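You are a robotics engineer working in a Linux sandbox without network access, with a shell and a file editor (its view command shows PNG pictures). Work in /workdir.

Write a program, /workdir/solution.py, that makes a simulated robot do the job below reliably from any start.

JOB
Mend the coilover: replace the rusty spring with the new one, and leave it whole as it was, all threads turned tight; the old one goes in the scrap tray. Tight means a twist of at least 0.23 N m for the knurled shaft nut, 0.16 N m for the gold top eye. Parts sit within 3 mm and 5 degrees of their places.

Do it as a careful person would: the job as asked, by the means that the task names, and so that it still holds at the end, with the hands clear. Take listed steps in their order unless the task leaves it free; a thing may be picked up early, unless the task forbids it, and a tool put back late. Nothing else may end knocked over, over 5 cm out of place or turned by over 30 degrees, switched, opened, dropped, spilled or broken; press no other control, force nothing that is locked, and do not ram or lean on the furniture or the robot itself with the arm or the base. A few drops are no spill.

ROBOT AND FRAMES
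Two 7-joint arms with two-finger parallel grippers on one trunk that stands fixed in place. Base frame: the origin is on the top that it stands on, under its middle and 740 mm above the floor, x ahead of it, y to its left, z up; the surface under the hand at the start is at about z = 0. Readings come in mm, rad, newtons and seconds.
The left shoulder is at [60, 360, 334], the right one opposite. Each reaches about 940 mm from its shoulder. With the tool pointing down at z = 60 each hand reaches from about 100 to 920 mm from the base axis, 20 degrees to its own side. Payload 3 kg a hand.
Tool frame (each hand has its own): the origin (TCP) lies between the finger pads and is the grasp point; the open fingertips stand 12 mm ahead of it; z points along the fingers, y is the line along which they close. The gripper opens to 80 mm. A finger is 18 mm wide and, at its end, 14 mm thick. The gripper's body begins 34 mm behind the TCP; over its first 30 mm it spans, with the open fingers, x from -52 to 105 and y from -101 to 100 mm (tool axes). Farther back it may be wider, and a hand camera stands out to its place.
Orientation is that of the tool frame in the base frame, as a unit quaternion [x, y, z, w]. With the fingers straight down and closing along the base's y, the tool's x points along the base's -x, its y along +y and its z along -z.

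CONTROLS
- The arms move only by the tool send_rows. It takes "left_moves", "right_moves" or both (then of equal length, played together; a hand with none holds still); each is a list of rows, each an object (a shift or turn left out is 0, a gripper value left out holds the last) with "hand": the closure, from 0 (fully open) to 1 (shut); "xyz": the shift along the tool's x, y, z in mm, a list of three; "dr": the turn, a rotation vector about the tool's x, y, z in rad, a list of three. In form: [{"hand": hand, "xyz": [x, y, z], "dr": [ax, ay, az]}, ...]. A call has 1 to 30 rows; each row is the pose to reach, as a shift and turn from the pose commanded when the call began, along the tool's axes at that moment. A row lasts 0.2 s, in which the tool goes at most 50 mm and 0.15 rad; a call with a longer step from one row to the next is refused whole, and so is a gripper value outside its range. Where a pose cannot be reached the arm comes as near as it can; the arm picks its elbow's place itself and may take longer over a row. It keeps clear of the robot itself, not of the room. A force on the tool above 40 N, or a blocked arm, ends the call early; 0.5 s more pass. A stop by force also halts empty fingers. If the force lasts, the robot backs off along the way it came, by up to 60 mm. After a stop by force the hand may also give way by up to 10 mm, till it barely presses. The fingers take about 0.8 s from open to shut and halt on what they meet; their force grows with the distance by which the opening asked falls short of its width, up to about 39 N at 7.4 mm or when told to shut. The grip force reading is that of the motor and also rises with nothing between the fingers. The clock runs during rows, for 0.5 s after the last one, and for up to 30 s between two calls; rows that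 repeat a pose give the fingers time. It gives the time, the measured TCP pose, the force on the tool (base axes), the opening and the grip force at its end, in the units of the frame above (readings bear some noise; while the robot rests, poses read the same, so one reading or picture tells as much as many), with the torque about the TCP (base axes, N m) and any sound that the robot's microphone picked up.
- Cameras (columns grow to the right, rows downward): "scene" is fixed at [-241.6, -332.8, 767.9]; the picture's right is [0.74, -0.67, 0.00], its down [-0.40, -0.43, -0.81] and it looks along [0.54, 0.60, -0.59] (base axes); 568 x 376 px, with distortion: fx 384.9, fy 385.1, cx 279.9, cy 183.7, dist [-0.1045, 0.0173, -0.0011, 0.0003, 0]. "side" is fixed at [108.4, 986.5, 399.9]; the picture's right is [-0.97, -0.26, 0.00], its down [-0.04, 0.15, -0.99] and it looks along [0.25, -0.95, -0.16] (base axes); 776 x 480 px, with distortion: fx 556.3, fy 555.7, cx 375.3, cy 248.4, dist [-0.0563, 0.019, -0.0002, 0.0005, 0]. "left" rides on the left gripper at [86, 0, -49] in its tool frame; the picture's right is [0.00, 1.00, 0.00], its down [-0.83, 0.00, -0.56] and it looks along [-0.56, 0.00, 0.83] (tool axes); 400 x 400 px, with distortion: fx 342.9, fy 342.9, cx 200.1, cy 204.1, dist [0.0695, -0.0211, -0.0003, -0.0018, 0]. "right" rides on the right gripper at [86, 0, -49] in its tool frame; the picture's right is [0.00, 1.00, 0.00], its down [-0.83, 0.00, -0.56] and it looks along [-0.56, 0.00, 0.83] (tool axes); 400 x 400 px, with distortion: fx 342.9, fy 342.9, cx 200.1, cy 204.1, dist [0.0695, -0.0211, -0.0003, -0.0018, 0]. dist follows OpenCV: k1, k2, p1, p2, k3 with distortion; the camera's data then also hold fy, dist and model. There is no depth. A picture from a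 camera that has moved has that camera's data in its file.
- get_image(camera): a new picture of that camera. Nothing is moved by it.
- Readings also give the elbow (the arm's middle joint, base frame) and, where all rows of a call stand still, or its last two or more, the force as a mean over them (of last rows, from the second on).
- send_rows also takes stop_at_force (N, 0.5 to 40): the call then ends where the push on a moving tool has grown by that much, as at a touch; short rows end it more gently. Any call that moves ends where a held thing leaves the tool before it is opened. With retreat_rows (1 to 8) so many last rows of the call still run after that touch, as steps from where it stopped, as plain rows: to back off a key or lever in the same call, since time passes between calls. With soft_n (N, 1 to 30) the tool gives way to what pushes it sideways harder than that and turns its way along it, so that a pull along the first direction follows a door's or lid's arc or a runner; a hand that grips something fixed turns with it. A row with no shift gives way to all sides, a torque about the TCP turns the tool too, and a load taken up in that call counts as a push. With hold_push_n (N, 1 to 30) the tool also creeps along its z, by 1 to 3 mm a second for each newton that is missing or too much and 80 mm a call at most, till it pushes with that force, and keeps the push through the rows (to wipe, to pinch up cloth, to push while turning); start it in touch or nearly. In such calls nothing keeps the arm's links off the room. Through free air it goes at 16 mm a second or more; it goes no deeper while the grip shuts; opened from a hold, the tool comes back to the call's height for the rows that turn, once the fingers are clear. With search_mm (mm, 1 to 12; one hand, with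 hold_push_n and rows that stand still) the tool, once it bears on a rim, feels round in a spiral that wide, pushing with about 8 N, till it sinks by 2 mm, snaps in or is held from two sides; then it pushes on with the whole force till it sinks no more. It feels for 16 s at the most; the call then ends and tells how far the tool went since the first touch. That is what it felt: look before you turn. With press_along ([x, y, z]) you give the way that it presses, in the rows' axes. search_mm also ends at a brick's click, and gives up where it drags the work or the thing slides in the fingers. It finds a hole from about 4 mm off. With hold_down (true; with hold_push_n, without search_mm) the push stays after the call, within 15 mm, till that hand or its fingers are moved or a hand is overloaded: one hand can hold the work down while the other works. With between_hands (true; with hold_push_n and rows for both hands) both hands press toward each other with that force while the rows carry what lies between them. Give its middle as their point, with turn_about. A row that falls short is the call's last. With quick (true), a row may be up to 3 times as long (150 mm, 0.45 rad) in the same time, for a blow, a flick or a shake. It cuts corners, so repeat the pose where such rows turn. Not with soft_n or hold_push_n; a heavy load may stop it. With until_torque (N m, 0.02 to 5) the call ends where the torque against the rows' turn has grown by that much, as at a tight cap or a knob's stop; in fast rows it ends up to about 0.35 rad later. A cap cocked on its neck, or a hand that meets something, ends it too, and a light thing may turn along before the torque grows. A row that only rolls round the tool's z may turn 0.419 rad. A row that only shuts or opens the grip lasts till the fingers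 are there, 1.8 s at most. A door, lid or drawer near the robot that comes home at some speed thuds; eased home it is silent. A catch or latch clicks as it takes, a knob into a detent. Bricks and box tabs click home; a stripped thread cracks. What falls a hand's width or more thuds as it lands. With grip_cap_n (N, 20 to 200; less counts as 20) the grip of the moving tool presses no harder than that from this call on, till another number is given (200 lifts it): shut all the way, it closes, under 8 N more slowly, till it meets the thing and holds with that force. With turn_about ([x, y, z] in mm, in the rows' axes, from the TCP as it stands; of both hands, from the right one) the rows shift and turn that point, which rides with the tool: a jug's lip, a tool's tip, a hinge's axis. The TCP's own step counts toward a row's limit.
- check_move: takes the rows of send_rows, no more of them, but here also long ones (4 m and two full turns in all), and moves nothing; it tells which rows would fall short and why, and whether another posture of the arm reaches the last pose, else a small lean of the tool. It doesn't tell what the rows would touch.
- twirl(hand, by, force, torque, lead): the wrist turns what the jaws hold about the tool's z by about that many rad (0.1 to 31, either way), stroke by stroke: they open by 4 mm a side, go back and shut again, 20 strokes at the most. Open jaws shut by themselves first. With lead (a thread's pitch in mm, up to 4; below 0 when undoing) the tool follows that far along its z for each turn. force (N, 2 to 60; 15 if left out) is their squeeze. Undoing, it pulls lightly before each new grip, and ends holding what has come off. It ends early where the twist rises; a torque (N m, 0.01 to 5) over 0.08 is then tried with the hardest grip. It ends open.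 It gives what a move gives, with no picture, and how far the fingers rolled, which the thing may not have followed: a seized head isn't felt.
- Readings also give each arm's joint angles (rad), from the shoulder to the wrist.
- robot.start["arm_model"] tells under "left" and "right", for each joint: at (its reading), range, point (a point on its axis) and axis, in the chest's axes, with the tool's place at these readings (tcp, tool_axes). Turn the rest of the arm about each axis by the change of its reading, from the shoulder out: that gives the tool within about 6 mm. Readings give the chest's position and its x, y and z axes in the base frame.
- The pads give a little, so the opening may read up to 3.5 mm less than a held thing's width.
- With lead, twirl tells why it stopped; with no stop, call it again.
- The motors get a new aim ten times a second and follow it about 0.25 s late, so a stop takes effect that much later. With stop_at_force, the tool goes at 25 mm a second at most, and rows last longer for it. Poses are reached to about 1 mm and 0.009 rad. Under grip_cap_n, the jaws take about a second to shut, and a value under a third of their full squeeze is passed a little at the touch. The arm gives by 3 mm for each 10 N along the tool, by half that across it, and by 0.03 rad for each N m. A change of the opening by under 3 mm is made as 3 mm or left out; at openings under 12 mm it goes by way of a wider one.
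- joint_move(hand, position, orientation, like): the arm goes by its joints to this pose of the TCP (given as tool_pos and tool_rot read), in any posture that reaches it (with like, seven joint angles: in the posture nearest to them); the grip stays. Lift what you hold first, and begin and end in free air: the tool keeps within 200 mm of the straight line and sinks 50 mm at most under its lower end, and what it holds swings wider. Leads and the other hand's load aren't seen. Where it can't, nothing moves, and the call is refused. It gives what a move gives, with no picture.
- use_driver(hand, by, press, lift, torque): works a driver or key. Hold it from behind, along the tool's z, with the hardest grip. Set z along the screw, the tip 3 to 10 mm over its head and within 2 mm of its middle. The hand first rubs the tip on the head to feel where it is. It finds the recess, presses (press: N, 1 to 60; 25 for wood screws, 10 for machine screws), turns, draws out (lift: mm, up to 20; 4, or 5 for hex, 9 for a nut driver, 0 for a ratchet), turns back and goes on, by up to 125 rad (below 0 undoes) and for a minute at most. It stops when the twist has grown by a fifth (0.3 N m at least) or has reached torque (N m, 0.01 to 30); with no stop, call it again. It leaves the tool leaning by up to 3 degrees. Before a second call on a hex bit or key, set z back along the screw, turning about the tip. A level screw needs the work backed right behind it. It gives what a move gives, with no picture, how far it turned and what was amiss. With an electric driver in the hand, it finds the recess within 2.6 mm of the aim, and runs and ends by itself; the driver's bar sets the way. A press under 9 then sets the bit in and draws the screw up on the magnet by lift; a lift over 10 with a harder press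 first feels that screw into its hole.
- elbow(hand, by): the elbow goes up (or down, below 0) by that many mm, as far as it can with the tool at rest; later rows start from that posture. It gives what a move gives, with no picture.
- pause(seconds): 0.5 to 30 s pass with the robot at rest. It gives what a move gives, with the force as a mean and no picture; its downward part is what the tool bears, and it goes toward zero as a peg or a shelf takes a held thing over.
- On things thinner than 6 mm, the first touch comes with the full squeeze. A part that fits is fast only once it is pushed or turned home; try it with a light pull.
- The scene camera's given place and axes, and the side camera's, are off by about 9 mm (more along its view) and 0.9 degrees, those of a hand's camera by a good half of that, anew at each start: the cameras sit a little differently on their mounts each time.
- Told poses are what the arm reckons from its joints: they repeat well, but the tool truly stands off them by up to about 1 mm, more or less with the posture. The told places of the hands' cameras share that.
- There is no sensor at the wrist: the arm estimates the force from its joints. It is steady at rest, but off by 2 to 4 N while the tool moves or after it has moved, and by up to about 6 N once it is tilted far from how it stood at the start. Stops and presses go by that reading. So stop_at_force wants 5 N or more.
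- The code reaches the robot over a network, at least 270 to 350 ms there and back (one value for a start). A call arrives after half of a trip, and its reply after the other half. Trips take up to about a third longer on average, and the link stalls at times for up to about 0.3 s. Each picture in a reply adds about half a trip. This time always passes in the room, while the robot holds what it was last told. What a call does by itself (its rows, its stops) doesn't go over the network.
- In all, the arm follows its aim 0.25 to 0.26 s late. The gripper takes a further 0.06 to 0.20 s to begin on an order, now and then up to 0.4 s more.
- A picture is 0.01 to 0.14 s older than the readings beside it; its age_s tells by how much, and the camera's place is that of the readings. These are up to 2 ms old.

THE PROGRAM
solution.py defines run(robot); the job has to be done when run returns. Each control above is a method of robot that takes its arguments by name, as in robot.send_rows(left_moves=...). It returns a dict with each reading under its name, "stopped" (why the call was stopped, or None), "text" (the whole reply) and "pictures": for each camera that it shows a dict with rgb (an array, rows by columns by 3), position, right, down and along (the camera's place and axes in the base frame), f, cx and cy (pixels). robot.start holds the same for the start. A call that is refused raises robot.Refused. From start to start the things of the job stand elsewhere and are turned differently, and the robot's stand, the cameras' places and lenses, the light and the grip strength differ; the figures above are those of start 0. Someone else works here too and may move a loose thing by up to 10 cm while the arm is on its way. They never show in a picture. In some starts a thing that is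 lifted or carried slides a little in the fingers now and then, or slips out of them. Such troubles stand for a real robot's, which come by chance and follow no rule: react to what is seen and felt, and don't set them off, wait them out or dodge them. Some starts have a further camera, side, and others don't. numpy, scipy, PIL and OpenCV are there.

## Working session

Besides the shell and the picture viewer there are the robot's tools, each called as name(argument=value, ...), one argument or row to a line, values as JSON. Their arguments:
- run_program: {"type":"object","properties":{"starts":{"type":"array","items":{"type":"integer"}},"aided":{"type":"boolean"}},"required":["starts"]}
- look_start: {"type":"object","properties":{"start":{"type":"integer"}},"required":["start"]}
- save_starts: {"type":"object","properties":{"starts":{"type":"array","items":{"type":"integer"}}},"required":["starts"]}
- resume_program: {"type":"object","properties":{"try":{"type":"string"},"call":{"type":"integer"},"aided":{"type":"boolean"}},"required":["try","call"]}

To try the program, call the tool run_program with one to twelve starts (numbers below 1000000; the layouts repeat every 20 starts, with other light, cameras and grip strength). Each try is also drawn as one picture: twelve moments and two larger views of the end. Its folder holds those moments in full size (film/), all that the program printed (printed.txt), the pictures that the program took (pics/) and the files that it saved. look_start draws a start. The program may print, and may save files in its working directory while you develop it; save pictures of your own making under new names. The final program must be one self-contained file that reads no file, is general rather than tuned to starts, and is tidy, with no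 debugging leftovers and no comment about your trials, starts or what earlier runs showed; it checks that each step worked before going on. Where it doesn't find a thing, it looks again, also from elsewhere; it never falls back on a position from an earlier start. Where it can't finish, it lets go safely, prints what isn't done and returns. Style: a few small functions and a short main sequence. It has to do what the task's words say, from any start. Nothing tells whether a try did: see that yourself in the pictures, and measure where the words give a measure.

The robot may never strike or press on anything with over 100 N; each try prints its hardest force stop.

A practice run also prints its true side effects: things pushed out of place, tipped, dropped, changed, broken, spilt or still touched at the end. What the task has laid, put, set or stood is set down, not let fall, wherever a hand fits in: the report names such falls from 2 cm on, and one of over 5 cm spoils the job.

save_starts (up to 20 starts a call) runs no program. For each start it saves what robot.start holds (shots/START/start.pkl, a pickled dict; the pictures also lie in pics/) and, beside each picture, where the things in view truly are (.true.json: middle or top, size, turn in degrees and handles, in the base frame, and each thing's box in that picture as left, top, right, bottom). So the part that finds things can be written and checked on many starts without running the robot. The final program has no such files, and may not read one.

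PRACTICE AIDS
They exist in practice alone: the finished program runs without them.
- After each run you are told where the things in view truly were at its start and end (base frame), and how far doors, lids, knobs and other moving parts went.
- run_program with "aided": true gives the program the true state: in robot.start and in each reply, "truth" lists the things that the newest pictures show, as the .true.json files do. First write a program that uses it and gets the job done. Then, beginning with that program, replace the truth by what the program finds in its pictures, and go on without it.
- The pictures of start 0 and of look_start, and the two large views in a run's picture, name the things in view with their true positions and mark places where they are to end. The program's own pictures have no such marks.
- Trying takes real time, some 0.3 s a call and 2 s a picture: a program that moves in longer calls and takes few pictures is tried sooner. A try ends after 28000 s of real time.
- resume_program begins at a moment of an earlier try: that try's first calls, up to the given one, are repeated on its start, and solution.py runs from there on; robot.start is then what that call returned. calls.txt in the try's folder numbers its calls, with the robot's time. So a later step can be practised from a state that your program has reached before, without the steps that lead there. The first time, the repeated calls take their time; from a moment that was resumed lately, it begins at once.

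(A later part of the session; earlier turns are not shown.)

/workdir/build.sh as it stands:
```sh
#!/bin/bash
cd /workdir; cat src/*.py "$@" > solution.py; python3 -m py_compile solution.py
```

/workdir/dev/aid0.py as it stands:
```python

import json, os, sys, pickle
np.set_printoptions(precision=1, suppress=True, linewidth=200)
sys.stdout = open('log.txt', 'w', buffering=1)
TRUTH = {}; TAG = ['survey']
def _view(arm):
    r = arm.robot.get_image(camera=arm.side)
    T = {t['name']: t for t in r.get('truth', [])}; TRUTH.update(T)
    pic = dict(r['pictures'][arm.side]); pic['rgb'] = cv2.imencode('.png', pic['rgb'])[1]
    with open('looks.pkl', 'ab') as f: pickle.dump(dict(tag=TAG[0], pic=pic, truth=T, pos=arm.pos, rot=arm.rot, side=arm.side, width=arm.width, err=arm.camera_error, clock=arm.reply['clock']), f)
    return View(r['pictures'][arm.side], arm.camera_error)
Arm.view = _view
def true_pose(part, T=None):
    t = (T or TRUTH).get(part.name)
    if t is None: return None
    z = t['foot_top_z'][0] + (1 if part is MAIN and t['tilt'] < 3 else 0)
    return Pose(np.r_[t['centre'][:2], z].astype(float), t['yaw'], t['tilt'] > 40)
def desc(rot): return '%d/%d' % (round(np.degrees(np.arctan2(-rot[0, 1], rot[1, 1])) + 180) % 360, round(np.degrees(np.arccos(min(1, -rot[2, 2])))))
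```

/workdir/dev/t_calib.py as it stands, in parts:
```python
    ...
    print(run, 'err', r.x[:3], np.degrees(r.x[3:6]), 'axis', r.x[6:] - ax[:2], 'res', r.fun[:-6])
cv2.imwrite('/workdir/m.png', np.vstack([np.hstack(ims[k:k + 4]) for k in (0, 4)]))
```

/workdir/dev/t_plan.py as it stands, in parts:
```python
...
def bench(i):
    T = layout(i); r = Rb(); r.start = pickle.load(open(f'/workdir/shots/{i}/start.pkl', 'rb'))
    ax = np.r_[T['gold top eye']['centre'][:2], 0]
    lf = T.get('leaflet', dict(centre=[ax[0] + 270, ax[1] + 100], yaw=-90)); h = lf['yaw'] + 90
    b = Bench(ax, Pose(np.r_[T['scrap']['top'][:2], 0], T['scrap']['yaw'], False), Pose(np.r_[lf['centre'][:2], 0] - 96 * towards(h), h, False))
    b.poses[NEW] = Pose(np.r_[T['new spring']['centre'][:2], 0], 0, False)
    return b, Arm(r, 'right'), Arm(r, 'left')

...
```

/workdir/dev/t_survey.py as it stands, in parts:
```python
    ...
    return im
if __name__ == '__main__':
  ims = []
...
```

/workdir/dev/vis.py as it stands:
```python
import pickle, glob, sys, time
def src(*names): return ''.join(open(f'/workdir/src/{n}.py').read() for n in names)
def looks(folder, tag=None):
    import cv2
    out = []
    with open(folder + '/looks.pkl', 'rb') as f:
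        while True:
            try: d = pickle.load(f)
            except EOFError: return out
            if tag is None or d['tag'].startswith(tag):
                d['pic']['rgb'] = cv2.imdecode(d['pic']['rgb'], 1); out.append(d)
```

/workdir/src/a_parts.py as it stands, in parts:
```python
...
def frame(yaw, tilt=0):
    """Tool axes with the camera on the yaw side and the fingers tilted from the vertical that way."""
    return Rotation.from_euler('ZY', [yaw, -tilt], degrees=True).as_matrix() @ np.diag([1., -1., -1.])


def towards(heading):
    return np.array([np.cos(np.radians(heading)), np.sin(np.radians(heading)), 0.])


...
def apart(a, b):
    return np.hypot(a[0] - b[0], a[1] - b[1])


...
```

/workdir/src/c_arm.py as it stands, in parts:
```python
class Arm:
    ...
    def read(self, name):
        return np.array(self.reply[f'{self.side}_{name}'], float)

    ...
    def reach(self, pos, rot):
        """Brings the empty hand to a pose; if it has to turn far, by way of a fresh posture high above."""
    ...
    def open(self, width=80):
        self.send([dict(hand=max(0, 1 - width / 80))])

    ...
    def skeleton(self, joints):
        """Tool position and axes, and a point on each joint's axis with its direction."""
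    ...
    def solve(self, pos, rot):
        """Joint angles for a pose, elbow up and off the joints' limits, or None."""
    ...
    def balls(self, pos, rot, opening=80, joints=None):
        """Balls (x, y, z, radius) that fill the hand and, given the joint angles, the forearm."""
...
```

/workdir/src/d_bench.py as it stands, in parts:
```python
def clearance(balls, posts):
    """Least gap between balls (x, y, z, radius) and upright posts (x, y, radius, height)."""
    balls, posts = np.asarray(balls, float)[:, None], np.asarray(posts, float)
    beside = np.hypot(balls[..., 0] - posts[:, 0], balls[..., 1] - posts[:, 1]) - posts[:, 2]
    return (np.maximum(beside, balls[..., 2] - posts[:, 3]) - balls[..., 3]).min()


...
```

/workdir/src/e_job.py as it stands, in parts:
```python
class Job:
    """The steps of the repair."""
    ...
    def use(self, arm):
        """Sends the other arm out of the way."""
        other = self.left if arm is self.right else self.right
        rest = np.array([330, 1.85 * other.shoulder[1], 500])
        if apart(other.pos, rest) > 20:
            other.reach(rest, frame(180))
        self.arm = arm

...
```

run_program(
  starts=[5,114,116,103],
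  aided=true,
)

```text
start 5: the program ran to its end; ended at 526 s after 315 calls; force stops 0; side effects: none; picture: runs/021_start5/film.png
truly, at the start (base frame, mm): new spring middle [329.0, 255.0, 13.0], turned -34.0 degrees; red spring coupler middle [368.0, 120.0, 80.0], turned -90.0 degrees; yellow main spring middle [368.0, 120.0, 124.0], turned -90.0 degrees; white spring seat middle [368.0, 120.0, 166.0], turned -90.0 degrees; bronze thrust washer middle [368.0, 120.0, 176.0], turned -90.0 degrees; black top perch middle [368.0, 120.0, 186.0], turned -90.0 degrees; knurled shaft nut middle [368.0, 120.0, 197.0], turned -90.0 degrees; gold top eye middle [368.0, 120.0, 223.0], turned -90.0 degrees; rusty spring middle [368.0, 120.0, 63.0], turned -90.0 degrees; scrap top [438.0, -118.0, 4.0], turned -54.0 degrees; leaflet middle [546.0, 400.0, 133.0], turned -90.0 degrees
truly, at the end (base frame, mm):

start 114: the program crashed; ended at 458 s after 268 calls; force stops 0; side effects: co seat is still touched; picture: runs/021_start114/film.png
truly, at the start (base frame, mm): new spring middle [195.0, 153.0, 13.0], turned 146.0 degrees; red spring coupler middle [268.0, 20.0, 80.0], turned -90.0 degrees; yellow main spring middle [268.0, 20.0, 124.0], turned -90.0 degrees; white spring seat middle [268.0, 20.0, 166.0], turned -90.0 degrees; bronze thrust washer middle [268.0, 20.0, 176.0], turned -90.0 degrees; black top perch middle [268.0, 20.0, 186.0], turned -90.0 degrees; knurled shaft nut middle [268.0, 20.0, 197.0], turned -90.0 degrees; gold top eye middle [268.0, 20.0, 223.0], turned -90.0 degrees; rusty spring middle [268.0, 20.0, 63.0], turned -90.0 degrees; scrap top [443.0, -282.0, 4.0], turned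 -106.0 degrees; leaflet middle [492.0, 84.0, 133.0], turned -78.0 degrees
truly, at the end (base frame, mm): red spring coupler middle [268.0, 20.0, 80.0], turned -90.0 degrees; yellow main spring middle [268.0, 20.0, 124.0], turned -90.0 degrees; white spring seat middle [199.0, 300.0, 95.0], turned -30.0 degrees; bronze thrust washer middle [261.0, 241.0, 4.0], turned -135.0 degrees; black top perch middle [162.0, -58.0, 6.0], turned -150.0 degrees; knurled shaft nut middle [159.0, 20.0, 5.0], turned 165.0 degrees; gold top eye middle [280.0, -140.0, 20.0], turned -90.0 degrees; rusty spring middle [268.0, 20.0, 63.0], turned -90.0 degrees; scrap top [443.0, -282.0, 4.0], turned -106.0 degrees; leaflet middle [492.0, 84.0, 133.0], turned -78.0 degrees
Traceback (most recent call last):
  File "solution.py", line 556, in bring
    self.put(part, foot, put_rot)
    ~~~~~~~~^^^^^^^^^^^^^^^^^^^^^
  File "solution.py", line 745, in g
    try: r = f(self, *a, **k)
             ~^^^^^^^^^^^^^^^
  File "solution.py", line 609, in put
    arm.travel(np.r_[target[:2], hold + (SHAFT_TOP + 10 if mounting else foot[2] + 30)], rot,
    ~~~~~~~~~~^^^^^^^^^^^^^^^^^^^^^^^^^^^^^^^^^^^^^^^^^^^^^^^^^^^^^^^^^^^^^^^^^^^^^^^^^^^^^^^
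  File "solution.py", line 258, in travel
    self.move(pos, rot)
    ~~~~~~~~~^^^^^^^^^^
  File "solution.py", line 246, in move
    raise Retry(f'the {self.side} arm fell short')
<run_path>.Retry: the right arm fell short

During handling of the above exception, another exception occurred:

Traceback (most recent call last):
  File "solution.py", line 692, in run
    job.bring(part, 'table')
    ~~~~~~~~~^^^^^^^^^^^^^^^
  File "solution.py", line 559, in bring
    self.let_go(part)
    ~~~~~~~~~~~^^^^^^
  File "solution.py", line 745, in g
    try: r = f(self, *a, **k)
             ~^^^^^^^^^^^^^^^
  File "solution.py", line 682, in let_go
    self.put(part, *self.destination(part, arm.rot, 'tower' if part.side_hold else 'table'))
    ~~~~~~~~^^^^^^^^^^^^^^^^^^^^^^^^^^^^^^^^^^^^^^^^^^^^^^^^^^^^^^^^^^^^^^^^^^^^^^^^^^^^^^^^
  File "solution.py", line 745, in g
    try: r = f(self, *a, **k)
             ~^^^^^^^^^^^^^^^
  File "solution.py", line 609, in put
    arm.travel(np.r_[target[:2], hold + (SHAFT_TOP + 10 if mounting else foot[2] + 30)], rot,
    ~~~~~~~~~~^^^^^^^^^^^^^^^^^^^^^^^^^^^^^^^^^^^^^^^^^^^^^^^^^^^^^^^^^^^^^^^^^^^^^^^^^^^^^^^
  File "solution.py", line 258, in travel
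    self.move(pos, rot)
    ~~~~~~~~~^^^^^^^^^^
  File "solution.py", line 246, in move
    raise Retry(f'the {self.side} arm fell short')
<run_path>.Retry: the right arm fell short

start 116: the program crashed; ended at 401 s after 226 calls; force stops 0; side effects: co perch is still touched; picture: runs/021_start116/film.png
truly, at the start (base frame, mm): new spring middle [69.0, 170.0, 13.0], turned 131.0 degrees; red spring coupler middle [218.0, 70.0, 80.0], turned -90.0 degrees; yellow main spring middle [218.0, 70.0, 124.0], turned -90.0 degrees; white spring seat middle [218.0, 70.0, 166.0], turned -90.0 degrees; bronze thrust washer middle [218.0, 70.0, 176.0], turned -90.0 degrees; black top perch middle [218.0, 70.0, 186.0], turned -90.0 degrees; knurled shaft nut middle [218.0, 70.0, 197.0], turned -90.0 degrees; gold top eye middle [218.0, 70.0, 223.0], turned -90.0 degrees; rusty spring middle [218.0, 70.0, 63.0], turned -90.0 degrees; scrap top [261.0, -142.0, 4.0], turned -67.0 degrees
truly, at the end (base frame, mm): new spring middle [69.0, 170.0, 13.0], turned 131.0 degrees; red spring coupler middle [218.0, 70.0, 80.0], turned -90.0 degrees; yellow main spring middle [218.0, 70.0, 124.0], turned -90.0 degrees; white spring seat middle [218.0, 70.0, 166.0], turned -90.0 degrees; bronze thrust washer middle [218.0, 70.0, 176.0], turned -90.0 degrees; black top perch middle [200.0, 299.0, 100.0], turned -30.0 degrees; knurled shaft nut middle [319.0, 20.0, 5.0], turned -14.0 degrees; gold top eye middle [440.0, -159.0, 20.0], turned -90.0 degrees; rusty spring middle [218.0, 70.0, 63.0], turned -90.0 degrees; scrap top [261.0, -142.0, 4.0], turned -67.0 degrees; leaflet middle [504.0, 257.0, 133.0], turned -96.0 degrees
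Traceback (most recent call last):
  File "solution.py", line 556, in bring
    self.put(part, foot, put_rot)
    ~~~~~~~~^^^^^^^^^^^^^^^^^^^^^
  File "solution.py", line 745, in g
    try: r = f(self, *a, **k)
             ~^^^^^^^^^^^^^^^
  File "solution.py", line 609, in put
    arm.travel(np.r_[target[:2], hold + (SHAFT_TOP + 10 if mounting else foot[2] + 30)], rot,
    ~~~~~~~~~~^^^^^^^^^^^^^^^^^^^^^^^^^^^^^^^^^^^^^^^^^^^^^^^^^^^^^^^^^^^^^^^^^^^^^^^^^^^^^^^
  File "solution.py", line 258, in travel
    self.move(pos, rot)
    ~~~~~~~~~^^^^^^^^^^
  File "solution.py", line 246, in move
    raise Retry(f'the {self.side} arm fell short')
<run_path>.Retry: the right arm fell short

During handling of the above exception, another exception occurred:

Traceback (most recent call last):
  File "solution.py", line 692, in run
    job.bring(part, 'table')
    ~~~~~~~~~^^^^^^^^^^^^^^^
  File "solution.py", line 559, in bring
    self.let_go(part)
    ~~~~~~~~~~~^^^^^^
  File "solution.py", line 745, in g
    try: r = f(self, *a, **k)
             ~^^^^^^^^^^^^^^^
  File "solution.py", line 682, in let_go
    self.put(part, *self.destination(part, arm.rot, 'tower' if part.side_hold else 'table'))
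    ~~~~~~~~^^^^^^^^^^^^^^^^^^^^^^^^^^^^^^^^^^^^^^^^^^^^^^^^^^^^^^^^^^^^^^^^^^^^^^^^^^^^^^^^
  File "solution.py", line 745, in g
    try: r = f(self, *a, **k)
             ~^^^^^^^^^^^^^^^
  File "solution.py", line 609, in put
    arm.travel(np.r_[target[:2], hold + (SHAFT_TOP + 10 if mounting else foot[2] + 30)], rot,
    ~~~~~~~~~~^^^^^^^^^^^^^^^^^^^^^^^^^^^^^^^^^^^^^^^^^^^^^^^^^^^^^^^^^^^^^^^^^^^^^^^^^^^^^^^
  File "solution.py", line 258, in travel
    self.move(pos, rot)
    ~~~~~~~~~^^^^^^^^^^
  File "solution.py", line 246, in move
    raise Retry(f'the {self.side} arm fell short')
<run_path>.Retry: the right arm fell short

start 103: the program crashed; ended at 630 s after 362 calls; force stops 0; side effects: none; picture: runs/021_start103/film.png
truly, at the start (base frame, mm): new spring middle [220.0, 307.0, 13.0], turned 61.0 degrees; red spring coupler middle [268.0, 170.0, 80.0], turned -90.0 degrees; yellow main spring middle [268.0, 170.0, 124.0], turned -90.0 degrees; white spring seat middle [268.0, 170.0, 166.0], turned -90.0 degrees; bronze thrust washer middle [268.0, 170.0, 176.0], turned -90.0 degrees; black top perch middle [268.0, 170.0, 186.0], turned -90.0 degrees; knurled shaft nut middle [268.0, 170.0, 197.0], turned -90.0 degrees; gold top eye middle [268.0, 170.0, 223.0], turned -90.0 degrees; rusty spring middle [268.0, 170.0, 63.0], turned -90.0 degrees; scrap top [457.0, -21.0, 4.0], turned -118.0 degrees; leaflet middle [546.0, 388.0, 133.0], turned -95.0 degrees
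truly, at the end (base frame, mm): new spring middle [220.0, 307.0, 13.0], turned 61.0 degrees; red spring coupler middle [261.0, -121.0, 84.0], turned -60.0 degrees; yellow main spring middle [260.0, -120.0, 40.0], turned -60.0 degrees; white spring seat middle [160.0, 20.0, 6.0], turned -45.0 degrees; bronze thrust washer middle [361.0, 39.0, 4.0], turned -15.0 degrees; black top perch middle [160.0, 121.0, 6.0], turned -150.0 degrees; knurled shaft nut middle [381.0, 140.0, 5.0], turned -14.0 degrees; gold top eye middle [261.0, 19.0, 20.0], turned -90.0 degrees; rusty spring middle [458.0, -18.0, 17.0], turned -29.0 degrees; scrap top [457.0, -21.0, 4.0], turned -118.0 degrees; leaflet middle [546.0, 388.0, 133.0], turned -95.0 degrees
Traceback (most recent call last):
  File "solution.py", line 551, in bring
    pose, rot = self.find(part, goal)
                ~~~~~~~~~^^^^^^^^^^^^
  File "solution.py", line 745, in g
    try: r = f(self, *a, **k)
             ~^^^^^^^^^^^^^^^
  File "solution.py", line 528, in find
    arm.reach(look_point(part, guess.foot, rot), rot)
    ~~~~~~~~~^^^^^^^^^^^^^^^^^^^^^^^^^^^^^^^^^^^^^^^^
  File "solution.py", line 263, in reach
    return self.move(pos, rot) if apart(pos, self.pos) < 25 else self.travel(pos, rot)
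                                                                 ~~~~~~~~~~~^^^^^^^^^^
  File "solution.py", line 256, in travel
    self.move(np.r_[pos[:2], max(height, pos[2])], rot)
    ~~~~~~~~~^^^^^^^^^^^^^^^^^^^^^^^^^^^^^^^^^^^^^^^^^^
  File "solution.py", line 246, in move
    raise Retry(f'the {self.side} arm fell short')
<run_path>.Retry: the right arm fell short

During handling of the above exception, another exception occurred:

Traceback (most recent call last):
  File "solution.py", line 697, in run
    job.bring(part, 'damper')
    ~~~~~~~~~^^^^^^^^^^^^^^^^
  File "solution.py", line 559, in bring
    self.let_go(part)
    ~~~~~~~~~~~^^^^^^
  File "solution.py", line 745, in g
    try: r = f(self, *a, **k)
             ~^^^^^^^^^^^^^^^
  File "solution.py", line 684, in let_go
    arm.rise(arm.pos[2] + 40)
    ~~~~~~~~^^^^^^^^^^^^^^^^^
  File "solution.py", line 251, in rise
    self.move(np.r_[self.pos[:2], height])
    ~~~~~~~~~^^^^^^^^^^^^^^^^^^^^^^^^^^^^^
  File "solution.py", line 246, in move
    raise Retry(f'the {self.side} arm fell short')
<run_path>.Retry: the right arm fell short
```

```bash
cd /workdir; cat >> dev/trace.py <<'E'
_run = run
def run(robot):
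    try: _run(robot)
    except Exception:
        import traceback; traceback.print_exc(file=sys.stdout); print('CRASH', file=sys.stderr)
E
cut -c1-190 runs/021_start5/log.txt; echo; tail -n 12 runs/021_start114/log.txt | cut -c1-220;  echo; tail -n 22 runs/021_start103/log.txt | cut -c1-220; head -qn1 runs/021_*/log.txt | cut -c1-300
```

```text
survey [367.8 118.7   0. ] true [368.0, 120.0, 223.0] tray Pose(foot=array([ 438. , -119.5,    0. ]), heading=np.float64(125.0), lying=False) new [327.5 249.4   0. ] tower [220. 120.   0.] 9
find gold top eye table (array([368., 120., 203.]), -90, False) t41 r [367.1 118.5 381. ] 270/0 w80.2 g0 F[-0.1 -1.4 -2.2]
      close shift [-0.1  1.2  1.2] 180/0
      close shift [-0.2  1.2  0.3] 180/0
      close shift [ 0.2  1.2 -0.1] 180/0
      close shift [-0.1  0.9 -0.1] 180/0
   unscrew  t152 r [367.6 118.9 238.4] 0/0 w13.7 g46 F[ 0.7 -1.4 -3.3] [([367.0, 119.0, 231.0], 1.0, 0)]
   pick  t155 r [367.2 118.3 296.8] 0/0 w13.7 g47 F[-1.  -0.2 -2.8] [([366.0, 118.0, 287.0], 0.0, 0)]
   put  t166 r [520.1  99.8  29.5] 270/0 w45.6 g0 F[-0.6 -1.1  0. ] [([520.0, 101.0, 20.0], -90.0, 0)]
find gold top eye table (array([520., 101.,   0.]), -90, False) t169 r [520.   99.8 177.8] 270/0 w45.6 g0 F[-1.8 -0.8 -1.7]
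find knurled shaft nut table (array([368., 120., 192.]), -90, False) t176 r [367.4 118.7 340.4] 270/0 w45.6 g0 F[-0.7 -0.9 -1.4]
      close shift [-0.1  1.9  0.6] 180/0
      close shift [-0.1  1.6  0.3] 180/1
      close shift [-0.4  1.3  0.1] 180/0
      close shift [-0.2  1.1  0.1] 180/0
      close shift [0.  1.4 1.2] 180/0
      close shift [0.2 1.  0.2] 180/0
      close shift [-1.2  1.7  0.1] 180/0
      close shift [-0.3  1.6  0.2] 180/0
      close shift [-0.1  2.1  0. ] 180/0
      close shift [0.2 1.7 0.4] 180/0
   unscrew  t333 r [368.7 118.3 217.8] 0/0 w28.9 g46 F[ 1.5  2.  -1.8] [([368.0, 118.0, 209.0], 1.0, 1)]
   pick  t336 r [368.1 117.8 288.2] 0/0 w28.9 g46 F[-1.2  0.1 -2.1] [([367.0, 118.0, 279.0], 1.0, 1)]
   put  t349 r [280.2  39.4  13.5] 195/0 w52.1 g0 F[-0.3  0.7 -1.1] [([281.0, 40.0, 5.0], -165.0, 0)]
find knurled shaft nut table (array([281.,  40.,   0.]), -165, False) t352 r [280.3  40.2 148.2] 195/0 w52.1 g0 F[ 1.5  0.3 -2. ]
find black top perch table (array([368., 120., 180.]), -90, False) t361 r [366.8 118.6 329.8] 270/0 w52.1 g0 F[ 0.6 -0.1 -1.6]
   pick  t376 r [366.7 118.5 275.3] 270/0 w50.9 g46 F[ 0.7  0.2 -1.9] [([367.0, 120.0, 268.0], -90.0, 0)]
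      STOP t378 [240.1 220.3 274.7] stopped in row 5 (right hand): the held thing left the tool; the commanded pose is now the measured one ['heard: thud']
   put RETRY it slipped out of the fingers t378 r [240.1 220.3 274.7] 255/0 w12.5 g0 F[ 0.9 -0.3 -0.7] [([276.0, 204.0, 15.0], -141.0, 171)]
black top perch: it slipped out of the fingers
   let_go  t382 r [240.2 219.7 314.7] 255/0 w73.7 g0 F[-1.   0.1 -1.2] [([297.0, 190.0, 6.0], -141.0, 180)]
find black top perch table (array([297., 190.,   0.]), -141, True) t394 r [297.  190.1 149.2] 285/0 w73.7 g0 F[ 1.5  0.2 -0.4]
   pick  t406 r [296.1 189.9  54.1] 285/0 w50.9 g46 F[ 1.1 -0.1 -2.2] [([296.0, 189.0, 46.0], -141.0, 180)]
   put  t418 r [240.  220.3  13.9] 255/0 w73.7 g0 F[-0.3 -0.2 -1. ] [([240.0, 220.0, 6.0], -172.0, 180)]
find black top perch table (array([240., 220.,   0.]), -172, True) t425 r [239.9 219.5 150.3] 255/0 w73.7 g0 F[ 1.7 -0.3 -1.2]
   pick  t437 r [240.  219.7  54.4] 255/0 w50.5 g46 F[ 0.9 -1.  -2.3] [([240.0, 220.0, 46.0], -172.0, 180)]
   put  t448 r [240.4 219.3  14.3] 255/0 w73.7 g0 F[ 0.   0.8 -0.2] [([240.0, 219.0, 6.0], -172.0, 180)]
find black top perch table (array([240., 219.,   0.]), -172, True) t455 r [240.6 219.  149.6] 255/0 w73.7 g0 F[ 1.5 -0.6  0. ]
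   pick  t468 r [240.2 219.   54.3] 255/0 w50.5 g46 F[ 0.2 -0.1 -1.8] [([240.0, 219.0, 46.0], -172.0, 180)]
   put  t479 r [240.3 220.3  13.8] 255/0 w73.7 g0 F[-0.8 -0.7 -0.5] [([240.0, 220.0, 6.0], -172.0, 180)]
find black top perch table (array([240., 220.,   0.]), -172, True) t486 r [240.5 220.1 150. ] 255/0 w73.7 g0 F[ 0.4  0.  -2.3]
   pick  t498 r [239.9 219.4  54.3] 255/0 w50.5 g45 F[-0.6 -0.1 -1.4] [([240.0, 221.0, 46.0], -172.0, 180)]
   put  t509 r [239.9 220.6  14.6] 255/0 w73.7 g0 F[ 0.3  0.2 -0.5] []
   searched None
Not done: lost black top perch.

   put  t381 r [159.9 -59.8  14.2] 210/0 w73.8 g0 F[-0.4 -1.9 -0.5] [([162.0, -58.0, 6.0], -150.0, 0)]
find black top perch table (array([162., -58.,   0.]), -150, False) t384 r [160.6 -60.9 150. ] 210/0 w73.8 g0 F[-1.   0.6 -0.4]
find bronze thrust washer table (array([268.,  20., 172.]), -90, False) t393 r [268.3  17.  318.4] 270/0 w73.8 g0 F[-1.  -0.2 -1.1]
   pick  t408 r [267.4  18.6 274.2] 270/0 w41.1 g35 F[-0.1  0.1 -2.8] [([267.0, 20.0, 264.0], -90.0, 0)]
   put  t418 r [260.6 240.1  14. ] 225/0 w64.2 g0 F[ 0.   0.3 -0.9] [([261.0, 241.0, 4.0], -135.0, 0)]
find bronze thrust washer table (array([261., 241.,   0.]), -135, False) t421 r [259.6 240.  145.7] 225/0 w64.2 g0 F[ 0.5 -1.1 -1.1]
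find white spring seat table (array([268.,  20., 160.]), -90, False) t429 r [267.9  17.9 310.6] 270/0 w64.2 g0 F[-0.9 -0.7 -1.1]
   pick  t445 r [268.8  18.3 278.1] 270/0 w52.8 g36 F[ 0.2 -2.  -0.3] [([269.0, 20.0, 266.0], -90.0, 0)]
   put RETRY the right arm fell short t452 r [199.7 300.5 107.2] 330/0 w52.8 g36 F[ 0.2  0.  -0.5] [([198.0, 301.0, 95.0], -30.0, 0)]
white spring seat: the right arm fell short
   put RETRY the right arm fell short t458 r [200.1 299.4 107.2] 330/0 w52.8 g36 F[-0.4  0.   0.6] [([199.0, 300.0, 95.0], -30.0, 0)]
   let_go RETRY the right arm fell short t458 r [200.1 299.4 107.2] 330/0 w52.8 g36 F[-0.4  0.   0.6] [([199.0, 300.0, 95.0], -30.0, 0)]

   pick  t434 r [268.3 169.5 277.8] 270/0 w53.0 g42 F[-2.5 -0.2  0.1] [([268.0, 170.0, 266.0], -90.0, 0)]
   put  t444 r [159.8  20.3  17.8] 315/0 w76.0 g0 F[-1.9  0.2  2. ] [([160.0, 20.0, 6.0], -45.0, 0)]
find white spring seat table (array([160.,  20.,   0.]), -45, False) t447 r [159.8  20.2 150.4] 315/0 w76.0 g0 F[0.4 2.6 1.5]
find yellow main spring tower (array([268., 170.,  84.]), -90, False) t457 r [268.6 121.5 302.4] 90/72 w76.0 g0 F[-2.2  2.2  6.1]
   pick  t475 r [269.1 164.8 332.2] 90/72 w52.2 g42 F[-1.2  2.7  2.2] [([270.0, 169.0, 302.0], -90.0, 0)]
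   put  t485 r [ 262.3 -123.5   70.3] 120/72 w78.1 g0 F[1.6 1.9 3.8] [([260.0, -120.0, 40.0], -60.0, 0)]
find yellow main spring tower (array([ 260., -120.,    0.]), -60, False) t495 r [ 259.8 -102.7  218.5] 270/20 w78.1 g0 F[-0.5  0.6  0.4]
find red spring coupler tower (array([268., 170.,  72.]), -90, False) t505 r [269.4 121.7 226. ] 90/72 w78.1 g0 F[-1.9  0.2  6. ]
   pick  t523 r [267.2 166.4 275.4] 90/72 w54.9 g42 F[-0.8  0.2  6.1] [([268.0, 170.0, 270.0], -90.0, 0)]
   put  t533 r [ 262.4 -123.9   88.7] 120/72 w77.9 g0 F[-0.4  1.3  6.5] [([261.0, -121.0, 84.0], -60.0, 0)]
find red spring coupler tower (array([ 261., -121.,   76.]), -60, False) t543 r [ 259.6 -103.4  230.3] 270/20 w77.9 g0 F[-2.   1.  -1.1]
find rusty spring tower (array([268., 170.,  50.]), -90, False) t553 r [268.4 122.8 214. ] 90/72 w77.9 g0 F[-0.5  2.9  5.7]
   pick  t572 r [267.5 166.3 284.4] 90/72 w49.0 g42 F[-1.9  1.5  5.9] [([268.0, 170.0, 271.0], -90.0, 0)]
   put  t581 r [ 263.3 -124.4  113.5] 120/72 w73.0 g0 F[-0.2  1.5  5.3] [([261.0, -121.0, 101.0], -60.0, 0)]
find rusty spring tower (array([ 261., -121.,   88.]), -60, False) t591 r [ 260.3 -105.2  252.7] 270/20 w73.0 g0 F[-2.5 -0.5 -0.5]
find rusty spring tray (array([ 261., -121.,   88.]), -60, False) t595 r [ 261.3 -104.3  251.3] 270/20 w73.0 g0 F[-2.3  0.2  0. ]
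   pick  t607 r [ 260.8 -122.5  148. ] 270/20 w50.6 g42 F[-1.8  1.1 -0.2] [([261.0, -121.0, 141.0], -59.0, 0)]
   put  t618 r [458.4 -18.9  24.5] 300/20 w73.4 g0 F[-2.7  2.6  1. ] [([458.0, -18.0, 17.0], -29.0, 0)]
find rusty spring tray (array([458., -18.,   4.]), -29, False) t622 r [459.3 -19.3 168. ] 300/0 w73.4 g0 F[-0.7 -0.3 -1.3]
find new spring damper RETRY the right arm fell short t627 r [243.  277.8 275.8] 300/0 w73.4 g0 F[-0.5 -0.4  1.2]
new spring: the right arm fell short
   let_go RETRY the right arm fell short t629 r [243.4 277.5 277.2] 300/0 w73.4 g0 F[-1.2 -0.7  0.8] [([220.0, 307.0, 13.0], 61.0, 0)]
survey [268.8 169.5   0. ] true [268.0, 170.0, 223.0] tray Pose(foot=array([459., -19.,   0.]), heading=np.float64(63.75), lying=False) new [219.4 307.5   0. ] tower [ 260. -120.    0.] 120/72 cam [-4.2  7.2 -0.7] [1.3 0.3 0.1] []
survey [268.5  17.9   0. ] true [268.0, 20.0, 223.0] tray Pose(foot=array([ 439.5, -278.5,    0. ]), heading=np.float64(73.75), lying=False) new [197.5 153.1   0. ] tower [ 280. -320.    0.] 90/72 cam [ 1.3 -0.  -6. ] [-0.4 -0.6  1.9] []
survey [216.4  69.7   0. ] true [218.0, 70.0, 223.0] tray Pose(foot=array([ 253.5, -144.2,    0. ]), heading=np.float64(112.5), lying=False) new [ 59.4 166.2   0. ] tower [400. -20.   0.] 120/72 cam [0.5 3.1 3. ] [-0.7  0.2  0.1] []
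survey [367.8 118.7   0. ] true [368.0, 120.0, 223.0] tray Pose(foot=array([ 438. , -119.5,    0. ]), heading=np.float64(125.0), lying=False) new [327.5 249.4   0. ] tower [220. 120.   0.] 90/72 cam [ 3.4  4.4 -5.4] [-0.   0.1  0.5] []
```

```bash
cd /workdir; cat > dev/x1.py <<'E'

def run(robot):
    job = Job(robot); R = job.right; job.use(R)
    print('left', job.left.read('joint angles'), job.left.read('elbow'))
    R.reach(np.array([400., 0, 400]), frame(270))
    first = True
    for z in (20, 150, 275, 360):
        for name, base, bearings in (('L', (60, 360), (-75, -45, -15)), ('pole', (0, 0), (0, 60)), ('R', (60, -360), (0, 60))):
            for b in bearings:
                out = []
                for yaw in (180, 225, 270, 315, 360, 405):
                    rot = frame(yaw); rows = []; ds = np.arange(360, 79, -10)
                    turn = [0, 0, -np.radians(yaw - 270)]
                    P = [np.r_[base, z] + d * towards(b) for d in ds]
                    rows = [dict(xyz=list(R.rot.T @ (p - R.pos)), dr=turn) for p in P]
                    r = robot.check_move(right_moves=rows)
                    if first: print(r['text']); print({k: v for k, v in r.items() if k != 'text'}); first = False
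                    with open('chk.pkl', 'ab') as f: pickle.dump((z, name, b, yaw, P, r['text'], r.get('right hand would fall short')), f)
E
./build.sh dev/aid0.py dev/x1.py
```

```text
(no output)
```

run_program(
  starts=[103],
  aided=true,
)

```text
start 103: the program ran to its end; ended at 57 s after 171 calls; force stops 0; side effects: none; picture: runs/022_start103/film.png
truly, at the start (base frame, mm): new spring middle [220.0, 307.0, 13.0], turned 61.0 degrees; red spring coupler middle [268.0, 170.0, 80.0], turned -90.0 degrees; yellow main spring middle [268.0, 170.0, 124.0], turned -90.0 degrees; white spring seat middle [268.0, 170.0, 166.0], turned -90.0 degrees; bronze thrust washer middle [268.0, 170.0, 176.0], turned -90.0 degrees; black top perch middle [268.0, 170.0, 186.0], turned -90.0 degrees; knurled shaft nut middle [268.0, 170.0, 197.0], turned -90.0 degrees; gold top eye middle [268.0, 170.0, 223.0], turned -90.0 degrees; rusty spring middle [268.0, 170.0, 63.0], turned -90.0 degrees; scrap top [457.0, -21.0, 4.0], turned -118.0 degrees; leaflet middle [546.0, 388.0, 133.0], turned -95.0 degrees
truly, at the end (base frame, mm): new spring middle [220.0, 307.0, 13.0], turned 61.0 degrees; red spring coupler middle [268.0, 170.0, 80.0], turned -90.0 degrees; yellow main spring middle [268.0, 170.0, 124.0], turned -90.0 degrees; white spring seat middle [268.0, 170.0, 166.0], turned -90.0 degrees; bronze thrust washer middle [268.0, 170.0, 176.0], turned -90.0 degrees; black top perch middle [268.0, 170.0, 186.0], turned -90.0 degrees; knurled shaft nut middle [268.0, 170.0, 197.0], turned -90.0 degrees; gold top eye middle [268.0, 170.0, 223.0], turned -90.0 degrees; rusty spring middle [268.0, 170.0, 63.0], turned -90.0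 degrees; scrap top [457.0, -21.0, 4.0], turned -118.0 degrees; scrap tray middle [457.0, -21.0, 14.0], turned -118.0 degrees
```

```bash
cd /workdir; cut -c1-900 runs/022_start103/log.txt | head -20
```

```text
left [-0.5 -0.5 -0.3  2.1 -0.1  1.5 -0.7] [-17.1 338.9 650.9]
right hand would fall short: row 17, 18, 19, 20, 21, 22, 23, 24, 25, 26, 27, 28, 29 (row 17: the arm would meet the robot's body; short by 5.0 mm and 0.0 rad; no clear posture reaches the last pose from here)
{'stopped': None, 'right hand would fall short': "row 17, 18, 19, 20, 21, 22, 23, 24, 25, 26, 27, 28, 29 (row 17: the arm would meet the robot's body; short by 5.0 mm and 0.0 rad; no clear posture reaches the last pose from here)", 'truth': [{'name': 'new spring', 'centre': [220.0, 307.0, 13.0], 'size': [52.0, 50.0, 27.0], 'yaw': 61.0, 'tilt': 0, 'foot_top_z': [0.0, 26.0]}, {'name': 'red spring coupler', 'centre': [268.0, 170.0, 80.0], 'size': [56.0, 56.0, 16.0], 'yaw': -90.0, 'tilt': 0, 'foot_top_z': [72.0, 88.0]}, {'name': 'yellow main spring', 'centre': [268.0, 170.0, 124.0], 'size': [56.0, 56.0, 82.0], 'yaw': -90.0, 'tilt': 0, 'foot_top_z': [83.0, 165.0]}, {'name': 'white spring seat', 'centre': [268.0, 170.0, 166.0], 'size': [54.0, 54.0, 12.0], 'yaw': -90.0, 'tilt': 0, 'foot_top_z': [160.0, 172.0]}, {'name': 'bronze thrust washer', 'centre': [268.0, 170.0, 176.0], 'size': [42.0, 42.
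```

```bash
cd /workdir/dev; cat > t_chk.py <<'E'
from t_plan import *
import re
b, R, L = bench(3)
with open('../runs/022_start103/chk.pkl', 'rb') as f:
    line = ''
    while True:
        try: z, name, br, yaw, P, text, short = pickle.load(f)
        except EOFError: break
        base = dict(L=(60, 360), pole=(0, 0), R=(60, -360))[name]
        m = re.search(r'row (\d+): ([^;]*);', short or '')
        if yaw == 180: print(line); line = f'{z:3d} {name:4s} {br:3d}: '
        if not m: line += '    ok          |'; continue
        k = int(m.group(1)) - 1; p = P[k]; j = R.solve(p, frame(yaw))
        c = clearance(R.balls(p, frame(yaw), 80, j), [(*base, 0, 900)])
        why = 'body' if 'body' in m.group(2) else 'othr' if 'other' in m.group(2) else m.group(2)[-4:]
        line += f' {apart(p, base):3.0f} {why} c{c:3.0f}{"?" if j is None else " "} |'
    print(line)
E
python3 t_chk.py; python3 - <<'E'
import pickle,re,collections
c=collections.Counter()
with open('/workdir/runs/022_start103/chk.pkl','rb') as f:
    while True:
        try: d=pickle.load(f)
        except EOFError: break
        m=re.search(r'row (\d+): ([^;]*);', d[-1] or ''); c[m and m.group(2)]+=1
print(c)
E
```

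```text
 20 L    -75:  200 body c 99  | 180 body c 75  | 150 othr c 94  | 150 othr c 78  | 200 body c 94  | 190 body c 98  |
 20 L    -45:  160 body c 86  | 200 body c100  | 160 body c 67  | 150 body c 98  | 170 body c 77  | 200 body c100  |
 20 L    -15:  200 body c100  | 180 body c 88  | 190 body c 84  | 140 body c 70  | 150 body c 94  | 180 body c 75  |
 20 pole   0:  130 body c 25  |  80 body c 25  | 130 body c 30  |  80 body c  5  |  80 body c 28  |  80 body c  5  |
 20 pole  60:  360 body c 51  | 360 othr c 51  | 360 othr c 51  | 360 body c 51  | 360 body c 51  | 360 body c 51  |
 20 R      0:  200 der) c 95? | 160 body c 86? | 200 der) c100? | 150 body c 58? | 150 body c 98? | 170 body c 77? |
 20 R     60:  190 body c 98? | 200 body c100? | 190 body c103? | 200 body c 99? | 180 body c 75? | 150 body c 94? |
150 L    -75:  190 othr c 89  | 190 othr c 85  | 190 othr c132  | 190 othr c113  | 190 othr c 84  | 190 othr c 98  |
150 L    -45:  180 othr c104  | 180 othr c 80  | 180 othr c 86  | 180 othr c128  | 180 othr c 86  | 180 othr c 80  |
150 L    -15:  220 othr c119  | 210 othr c117  | 200 othr c 94  | 200 othr c122  | 200 othr c141  | 190 othr c 85  |
150 pole   0:   90 body c-15  |    ok          |  90 body c -5  |    ok          |    ok          |    ok          |
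150 pole  60:  360 othr c 53  | 360 othr c 53  | 360 othr c 53  | 360 othr c 53  | 360 othr c 53  | 360 othr c 53  |
150 R      0:  260 body c155? | 270 body c190? | 270 body c169? | 270 body c173? | 270 body c218? | 270 body c173? |
150 R     60:  250 der) c156? | 250 der) c149? | 250 der) c161? | 250 der) c149? | 250 der) c144? | 260 der) c200? |
275 L    -75:  250 othr c149  | 220 othr c114  | 200 othr c141  | 200 othr c122  | 250 othr c144  | 230 othr c137  |
275 L    -45:  220 othr c142  | 240 othr c139  | 220 othr c124  | 190 othr c138  | 190 othr c 95  | 240 othr c139  |
275 L    -15:  210 othr c110  | 180 othr c 88  | 210 othr c104  | 180 othr c104  | 150 othr c 94  | 150 othr c 45  |
275 pole   0:     ok          |    ok          |    ok          |    ok          |    ok          |    ok          |
275 pole  60:  360 othr c 52  | 360 othr c 52  | 360 othr c 52  | 360 othr c 52  | 360 othr c 52  | 360 othr c 52  |
275 R      0:  210 body c105? | 200 body c123? | 210 body c110? | 200 body c105? | 190 der) c138? | 190 der) c 95? |
275 R     60:  190 der) c 98? | 200 body c100? | 190 der) c103? | 200 body c 99? | 190 der) c 85? | 190 der) c132? |
360 L    -75:  230 othr c129  | 200 othr c 95  | 180 othr c122  | 180 othr c104  | 230 othr c124  | 210 othr c117  |
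360 L    -45:  180 othr c104  | 220 othr c120  | 200 othr c105  | 170 othr c118  | 170 othr c 77  | 220 othr c120  |
360 L    -15:  170 othr c 70  | 150 othr c 60  | 190 othr c 84  | 160 othr c 87  | 130 othr c 74  | 130 othr c 26  |
360 pole   0:     ok          |    ok          |    ok          |    ok          |    ok          |    ok          |
360 pole  60:  360 othr c 51  | 360 othr c 51  | 360 othr c 51  | 360 othr c 51  | 360 othr c 51  | 360 othr c 51  |
360 R      0:  100 der) c -5? | 100 der) c 40? | 130 body c 30? | 100 der) c 20? | 100 der) c 48? | 100 der) c 20? |
360 R     60:  110 body c 25? |  90 der) c  2? |  90 der) c 23? | 110 body c 10? | 100 body c -1? |  90 der) c 35? |
Counter({'the arm would meet the other arm': 76, "the arm would meet the robot's body": 54, None: 16, 'joint 2 at its end (1 is at the shoulder)': 7, 'joint 2, 4 at its end (1 is at the shoulder)': 6, 'joint 4 at its end (1 is at the shoulder)': 5, 'joint 4, 6 at its end (1 is at the shoulder)': 2, 'joint 4, 7 at its end (1 is at the shoulder)': 1, 'joint 2, 7 at its end (1 is at the shoulder)': 1})
```

```bash
cd /workdir/dev; cat > t_show.py <<'E'
from vis import *
import cv2, numpy as np
def crop(l, box=(100, 100, 300, 300), k=1.6):
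    im = l['pic']['rgb'][box[1]:box[3], box[0]:box[2], ::-1]
    im = np.clip(im * (125 / np.median(l['pic']['rgb'])), 0, 255).astype(np.uint8)
    im = cv2.resize(im, None, fx=k, fy=k, interpolation=cv2.INTER_CUBIC); cv2.putText(im, l['tag'][:28], (3, 12), 0, 0.42, (0, 255, 0), 1); return im
def sheet(ims, cols):
    while len(ims) % cols: ims.append(np.zeros_like(ims[0]))
    cv2.imwrite('/workdir/m.png', np.vstack([np.hstack(ims[k:k + cols]) for k in range(0, len(ims), cols)]))
if __name__ == '__main__':
    A = looks('../runs/021_start103', 'look')[::2]; B = looks('../runs/021_start5', 'look black')[::2]
    sheet([crop(l, (90, 90, 310, 310), 1.3) for l in A[:17] + B[1:2]], 6)
E
python3 t_show.py
```

```text
(no output)
```

View /workdir/m.png

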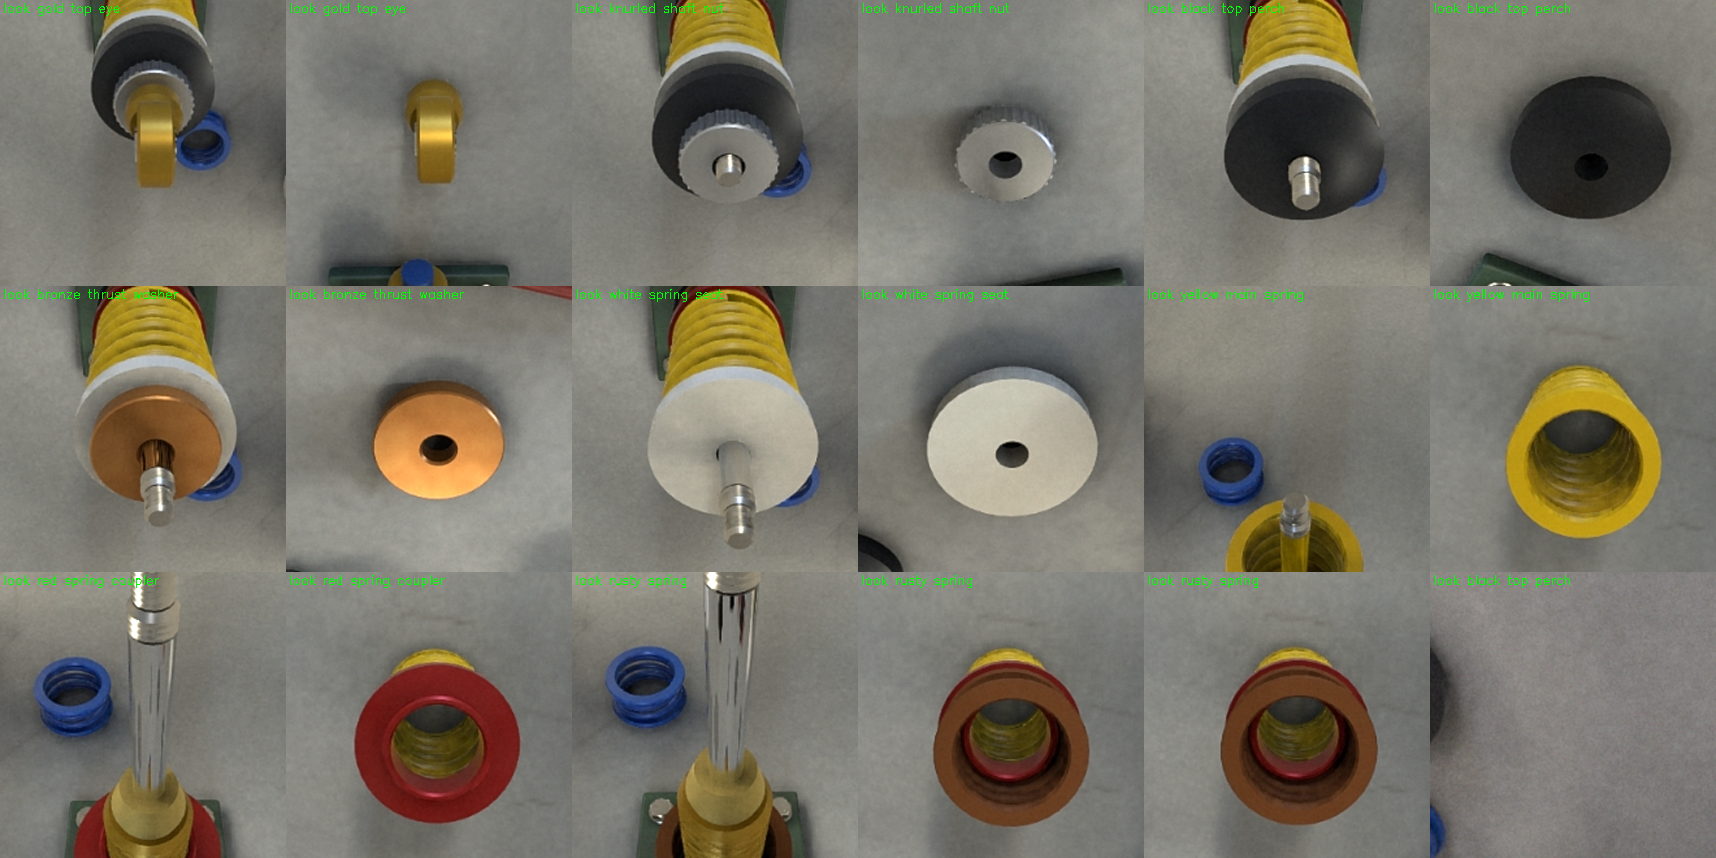

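```bash
cd /workdir/dev; python3 - <<'E'
from t_show import *
B = looks('../runs/021_start5', 'look black')[::2]; H = looks('../runs/021_start103', 'held')
sheet([crop(l, (90, 90, 310, 310), 1.3) for l in B[2:4]] + [crop(l, (90, 180, 310, 400), 1.3) for l in H[:8]], 5)
E
```

```text
(no output)
```

View /workdir/m.png

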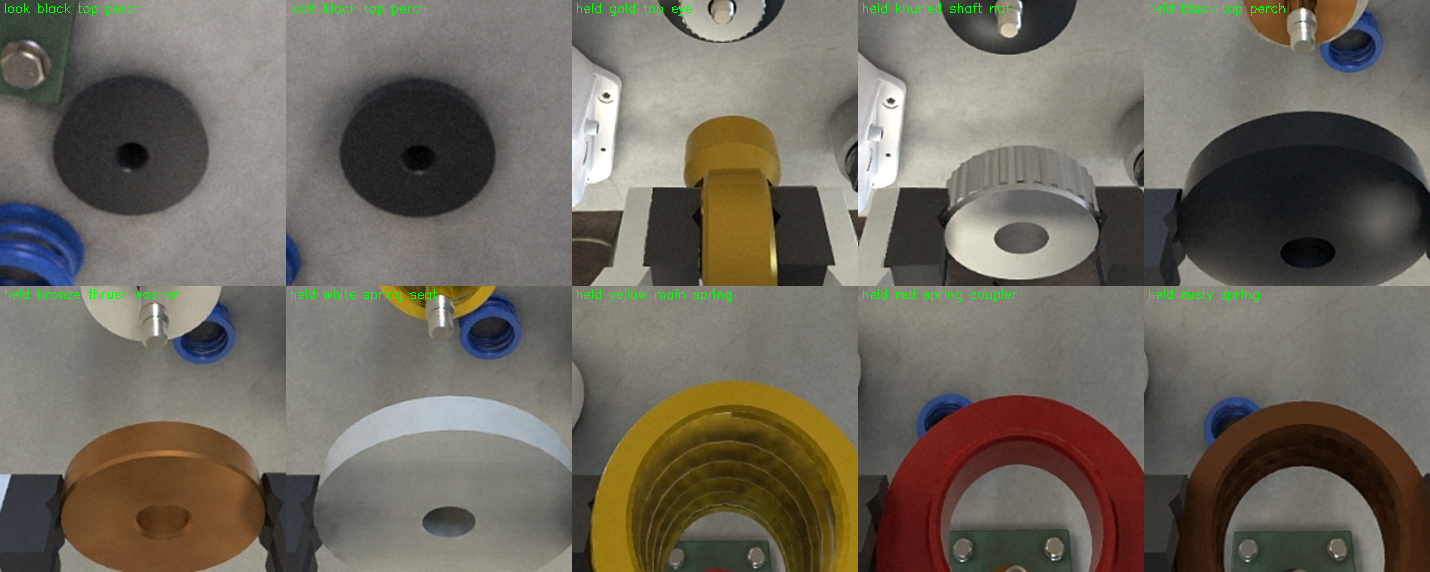

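```bash
cd /workdir/dev; python3 - <<'E'
from t_plan import *
np.set_printoptions(precision=2)
b,R,L=bench(3)
print(L.model['axis'].tolist(), R.model['axis'].tolist()); print(L.model['range'].tolist(), R.model['range'].tolist())
for q in ([0.8,-0.5,-1.6,2.0,-0.5,1.2,0],[0.8,-0.6,-1.5,1.9,0.6,1.2,0],[0.8,-0.6,-1.5,1.9,-0.6,1.2,0]):
    for A in (L,R):
        t,ax,p,d=A.skeleton(np.array(q)); print(A.side,t.round(),ax[:,2],p[3].round(),p[5].round())
E
```

```text
[[0.0, 0.0, -1.0], [-0.1154, 0.9933, 0.0], [0.6919, 0.0804, -0.7175], [-0.1642, 0.9853, -0.048], [-0.986, -0.1625, 0.0374], [-0.1626, 0.9867, 0.0], [-0.0001, 0.0, 1.0]] [[0.0, 0.0, 1.0], [-0.6269, 0.7791, 0.0], [0.0558, 0.0449, 0.9974], [-0.694, 0.72, 0.0064], [0.7013, 0.678, -0.22], [-0.6951, 0.7189, -0.0002], [0.0005, 0.0002, -1.0]]
[[-2.86234, 2.86234], [-1.72788, 1.72788], [-2.86234, 2.86234], [0.10472, 3.03687], [-2.86234, 2.86234], [-0.57596, 3.12414], [-3.64774, 2.07694]] [[-2.86234, 2.86234], [-1.72788, 1.72788], [-2.86234, 2.86234], [0.10472, 3.03687], [-2.86234, 2.86234], [-0.57596, 3.12414], [-3.64774, 2.07694]]
left [383. 813. 322.] [ 0.01 -0.04 -1.  ] [ 12. 528. 610.] [309. 773. 531.]
right [ 383. -813.  322.] [ 0.01  0.04 -1.  ] [  12. -528.  610.] [ 309. -773.  530.]
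left [508. 717. 486.] [ 0.68 -0.62 -0.4 ] [ -2. 542. 598.] [311. 778. 576.]
right [ 508. -717.  485.] [ 0.68  0.62 -0.4 ] [  -2. -542.  598.] [ 311. -778.  576.]
left [413. 834. 383.] [ 0.13  0.06 -0.99] [ -2. 542. 598.] [311. 778. 576.]
right [ 413. -834.  383.] [ 0.13 -0.06 -0.99] [  -2. -542.  598.] [ 311. -778.  576.]
```

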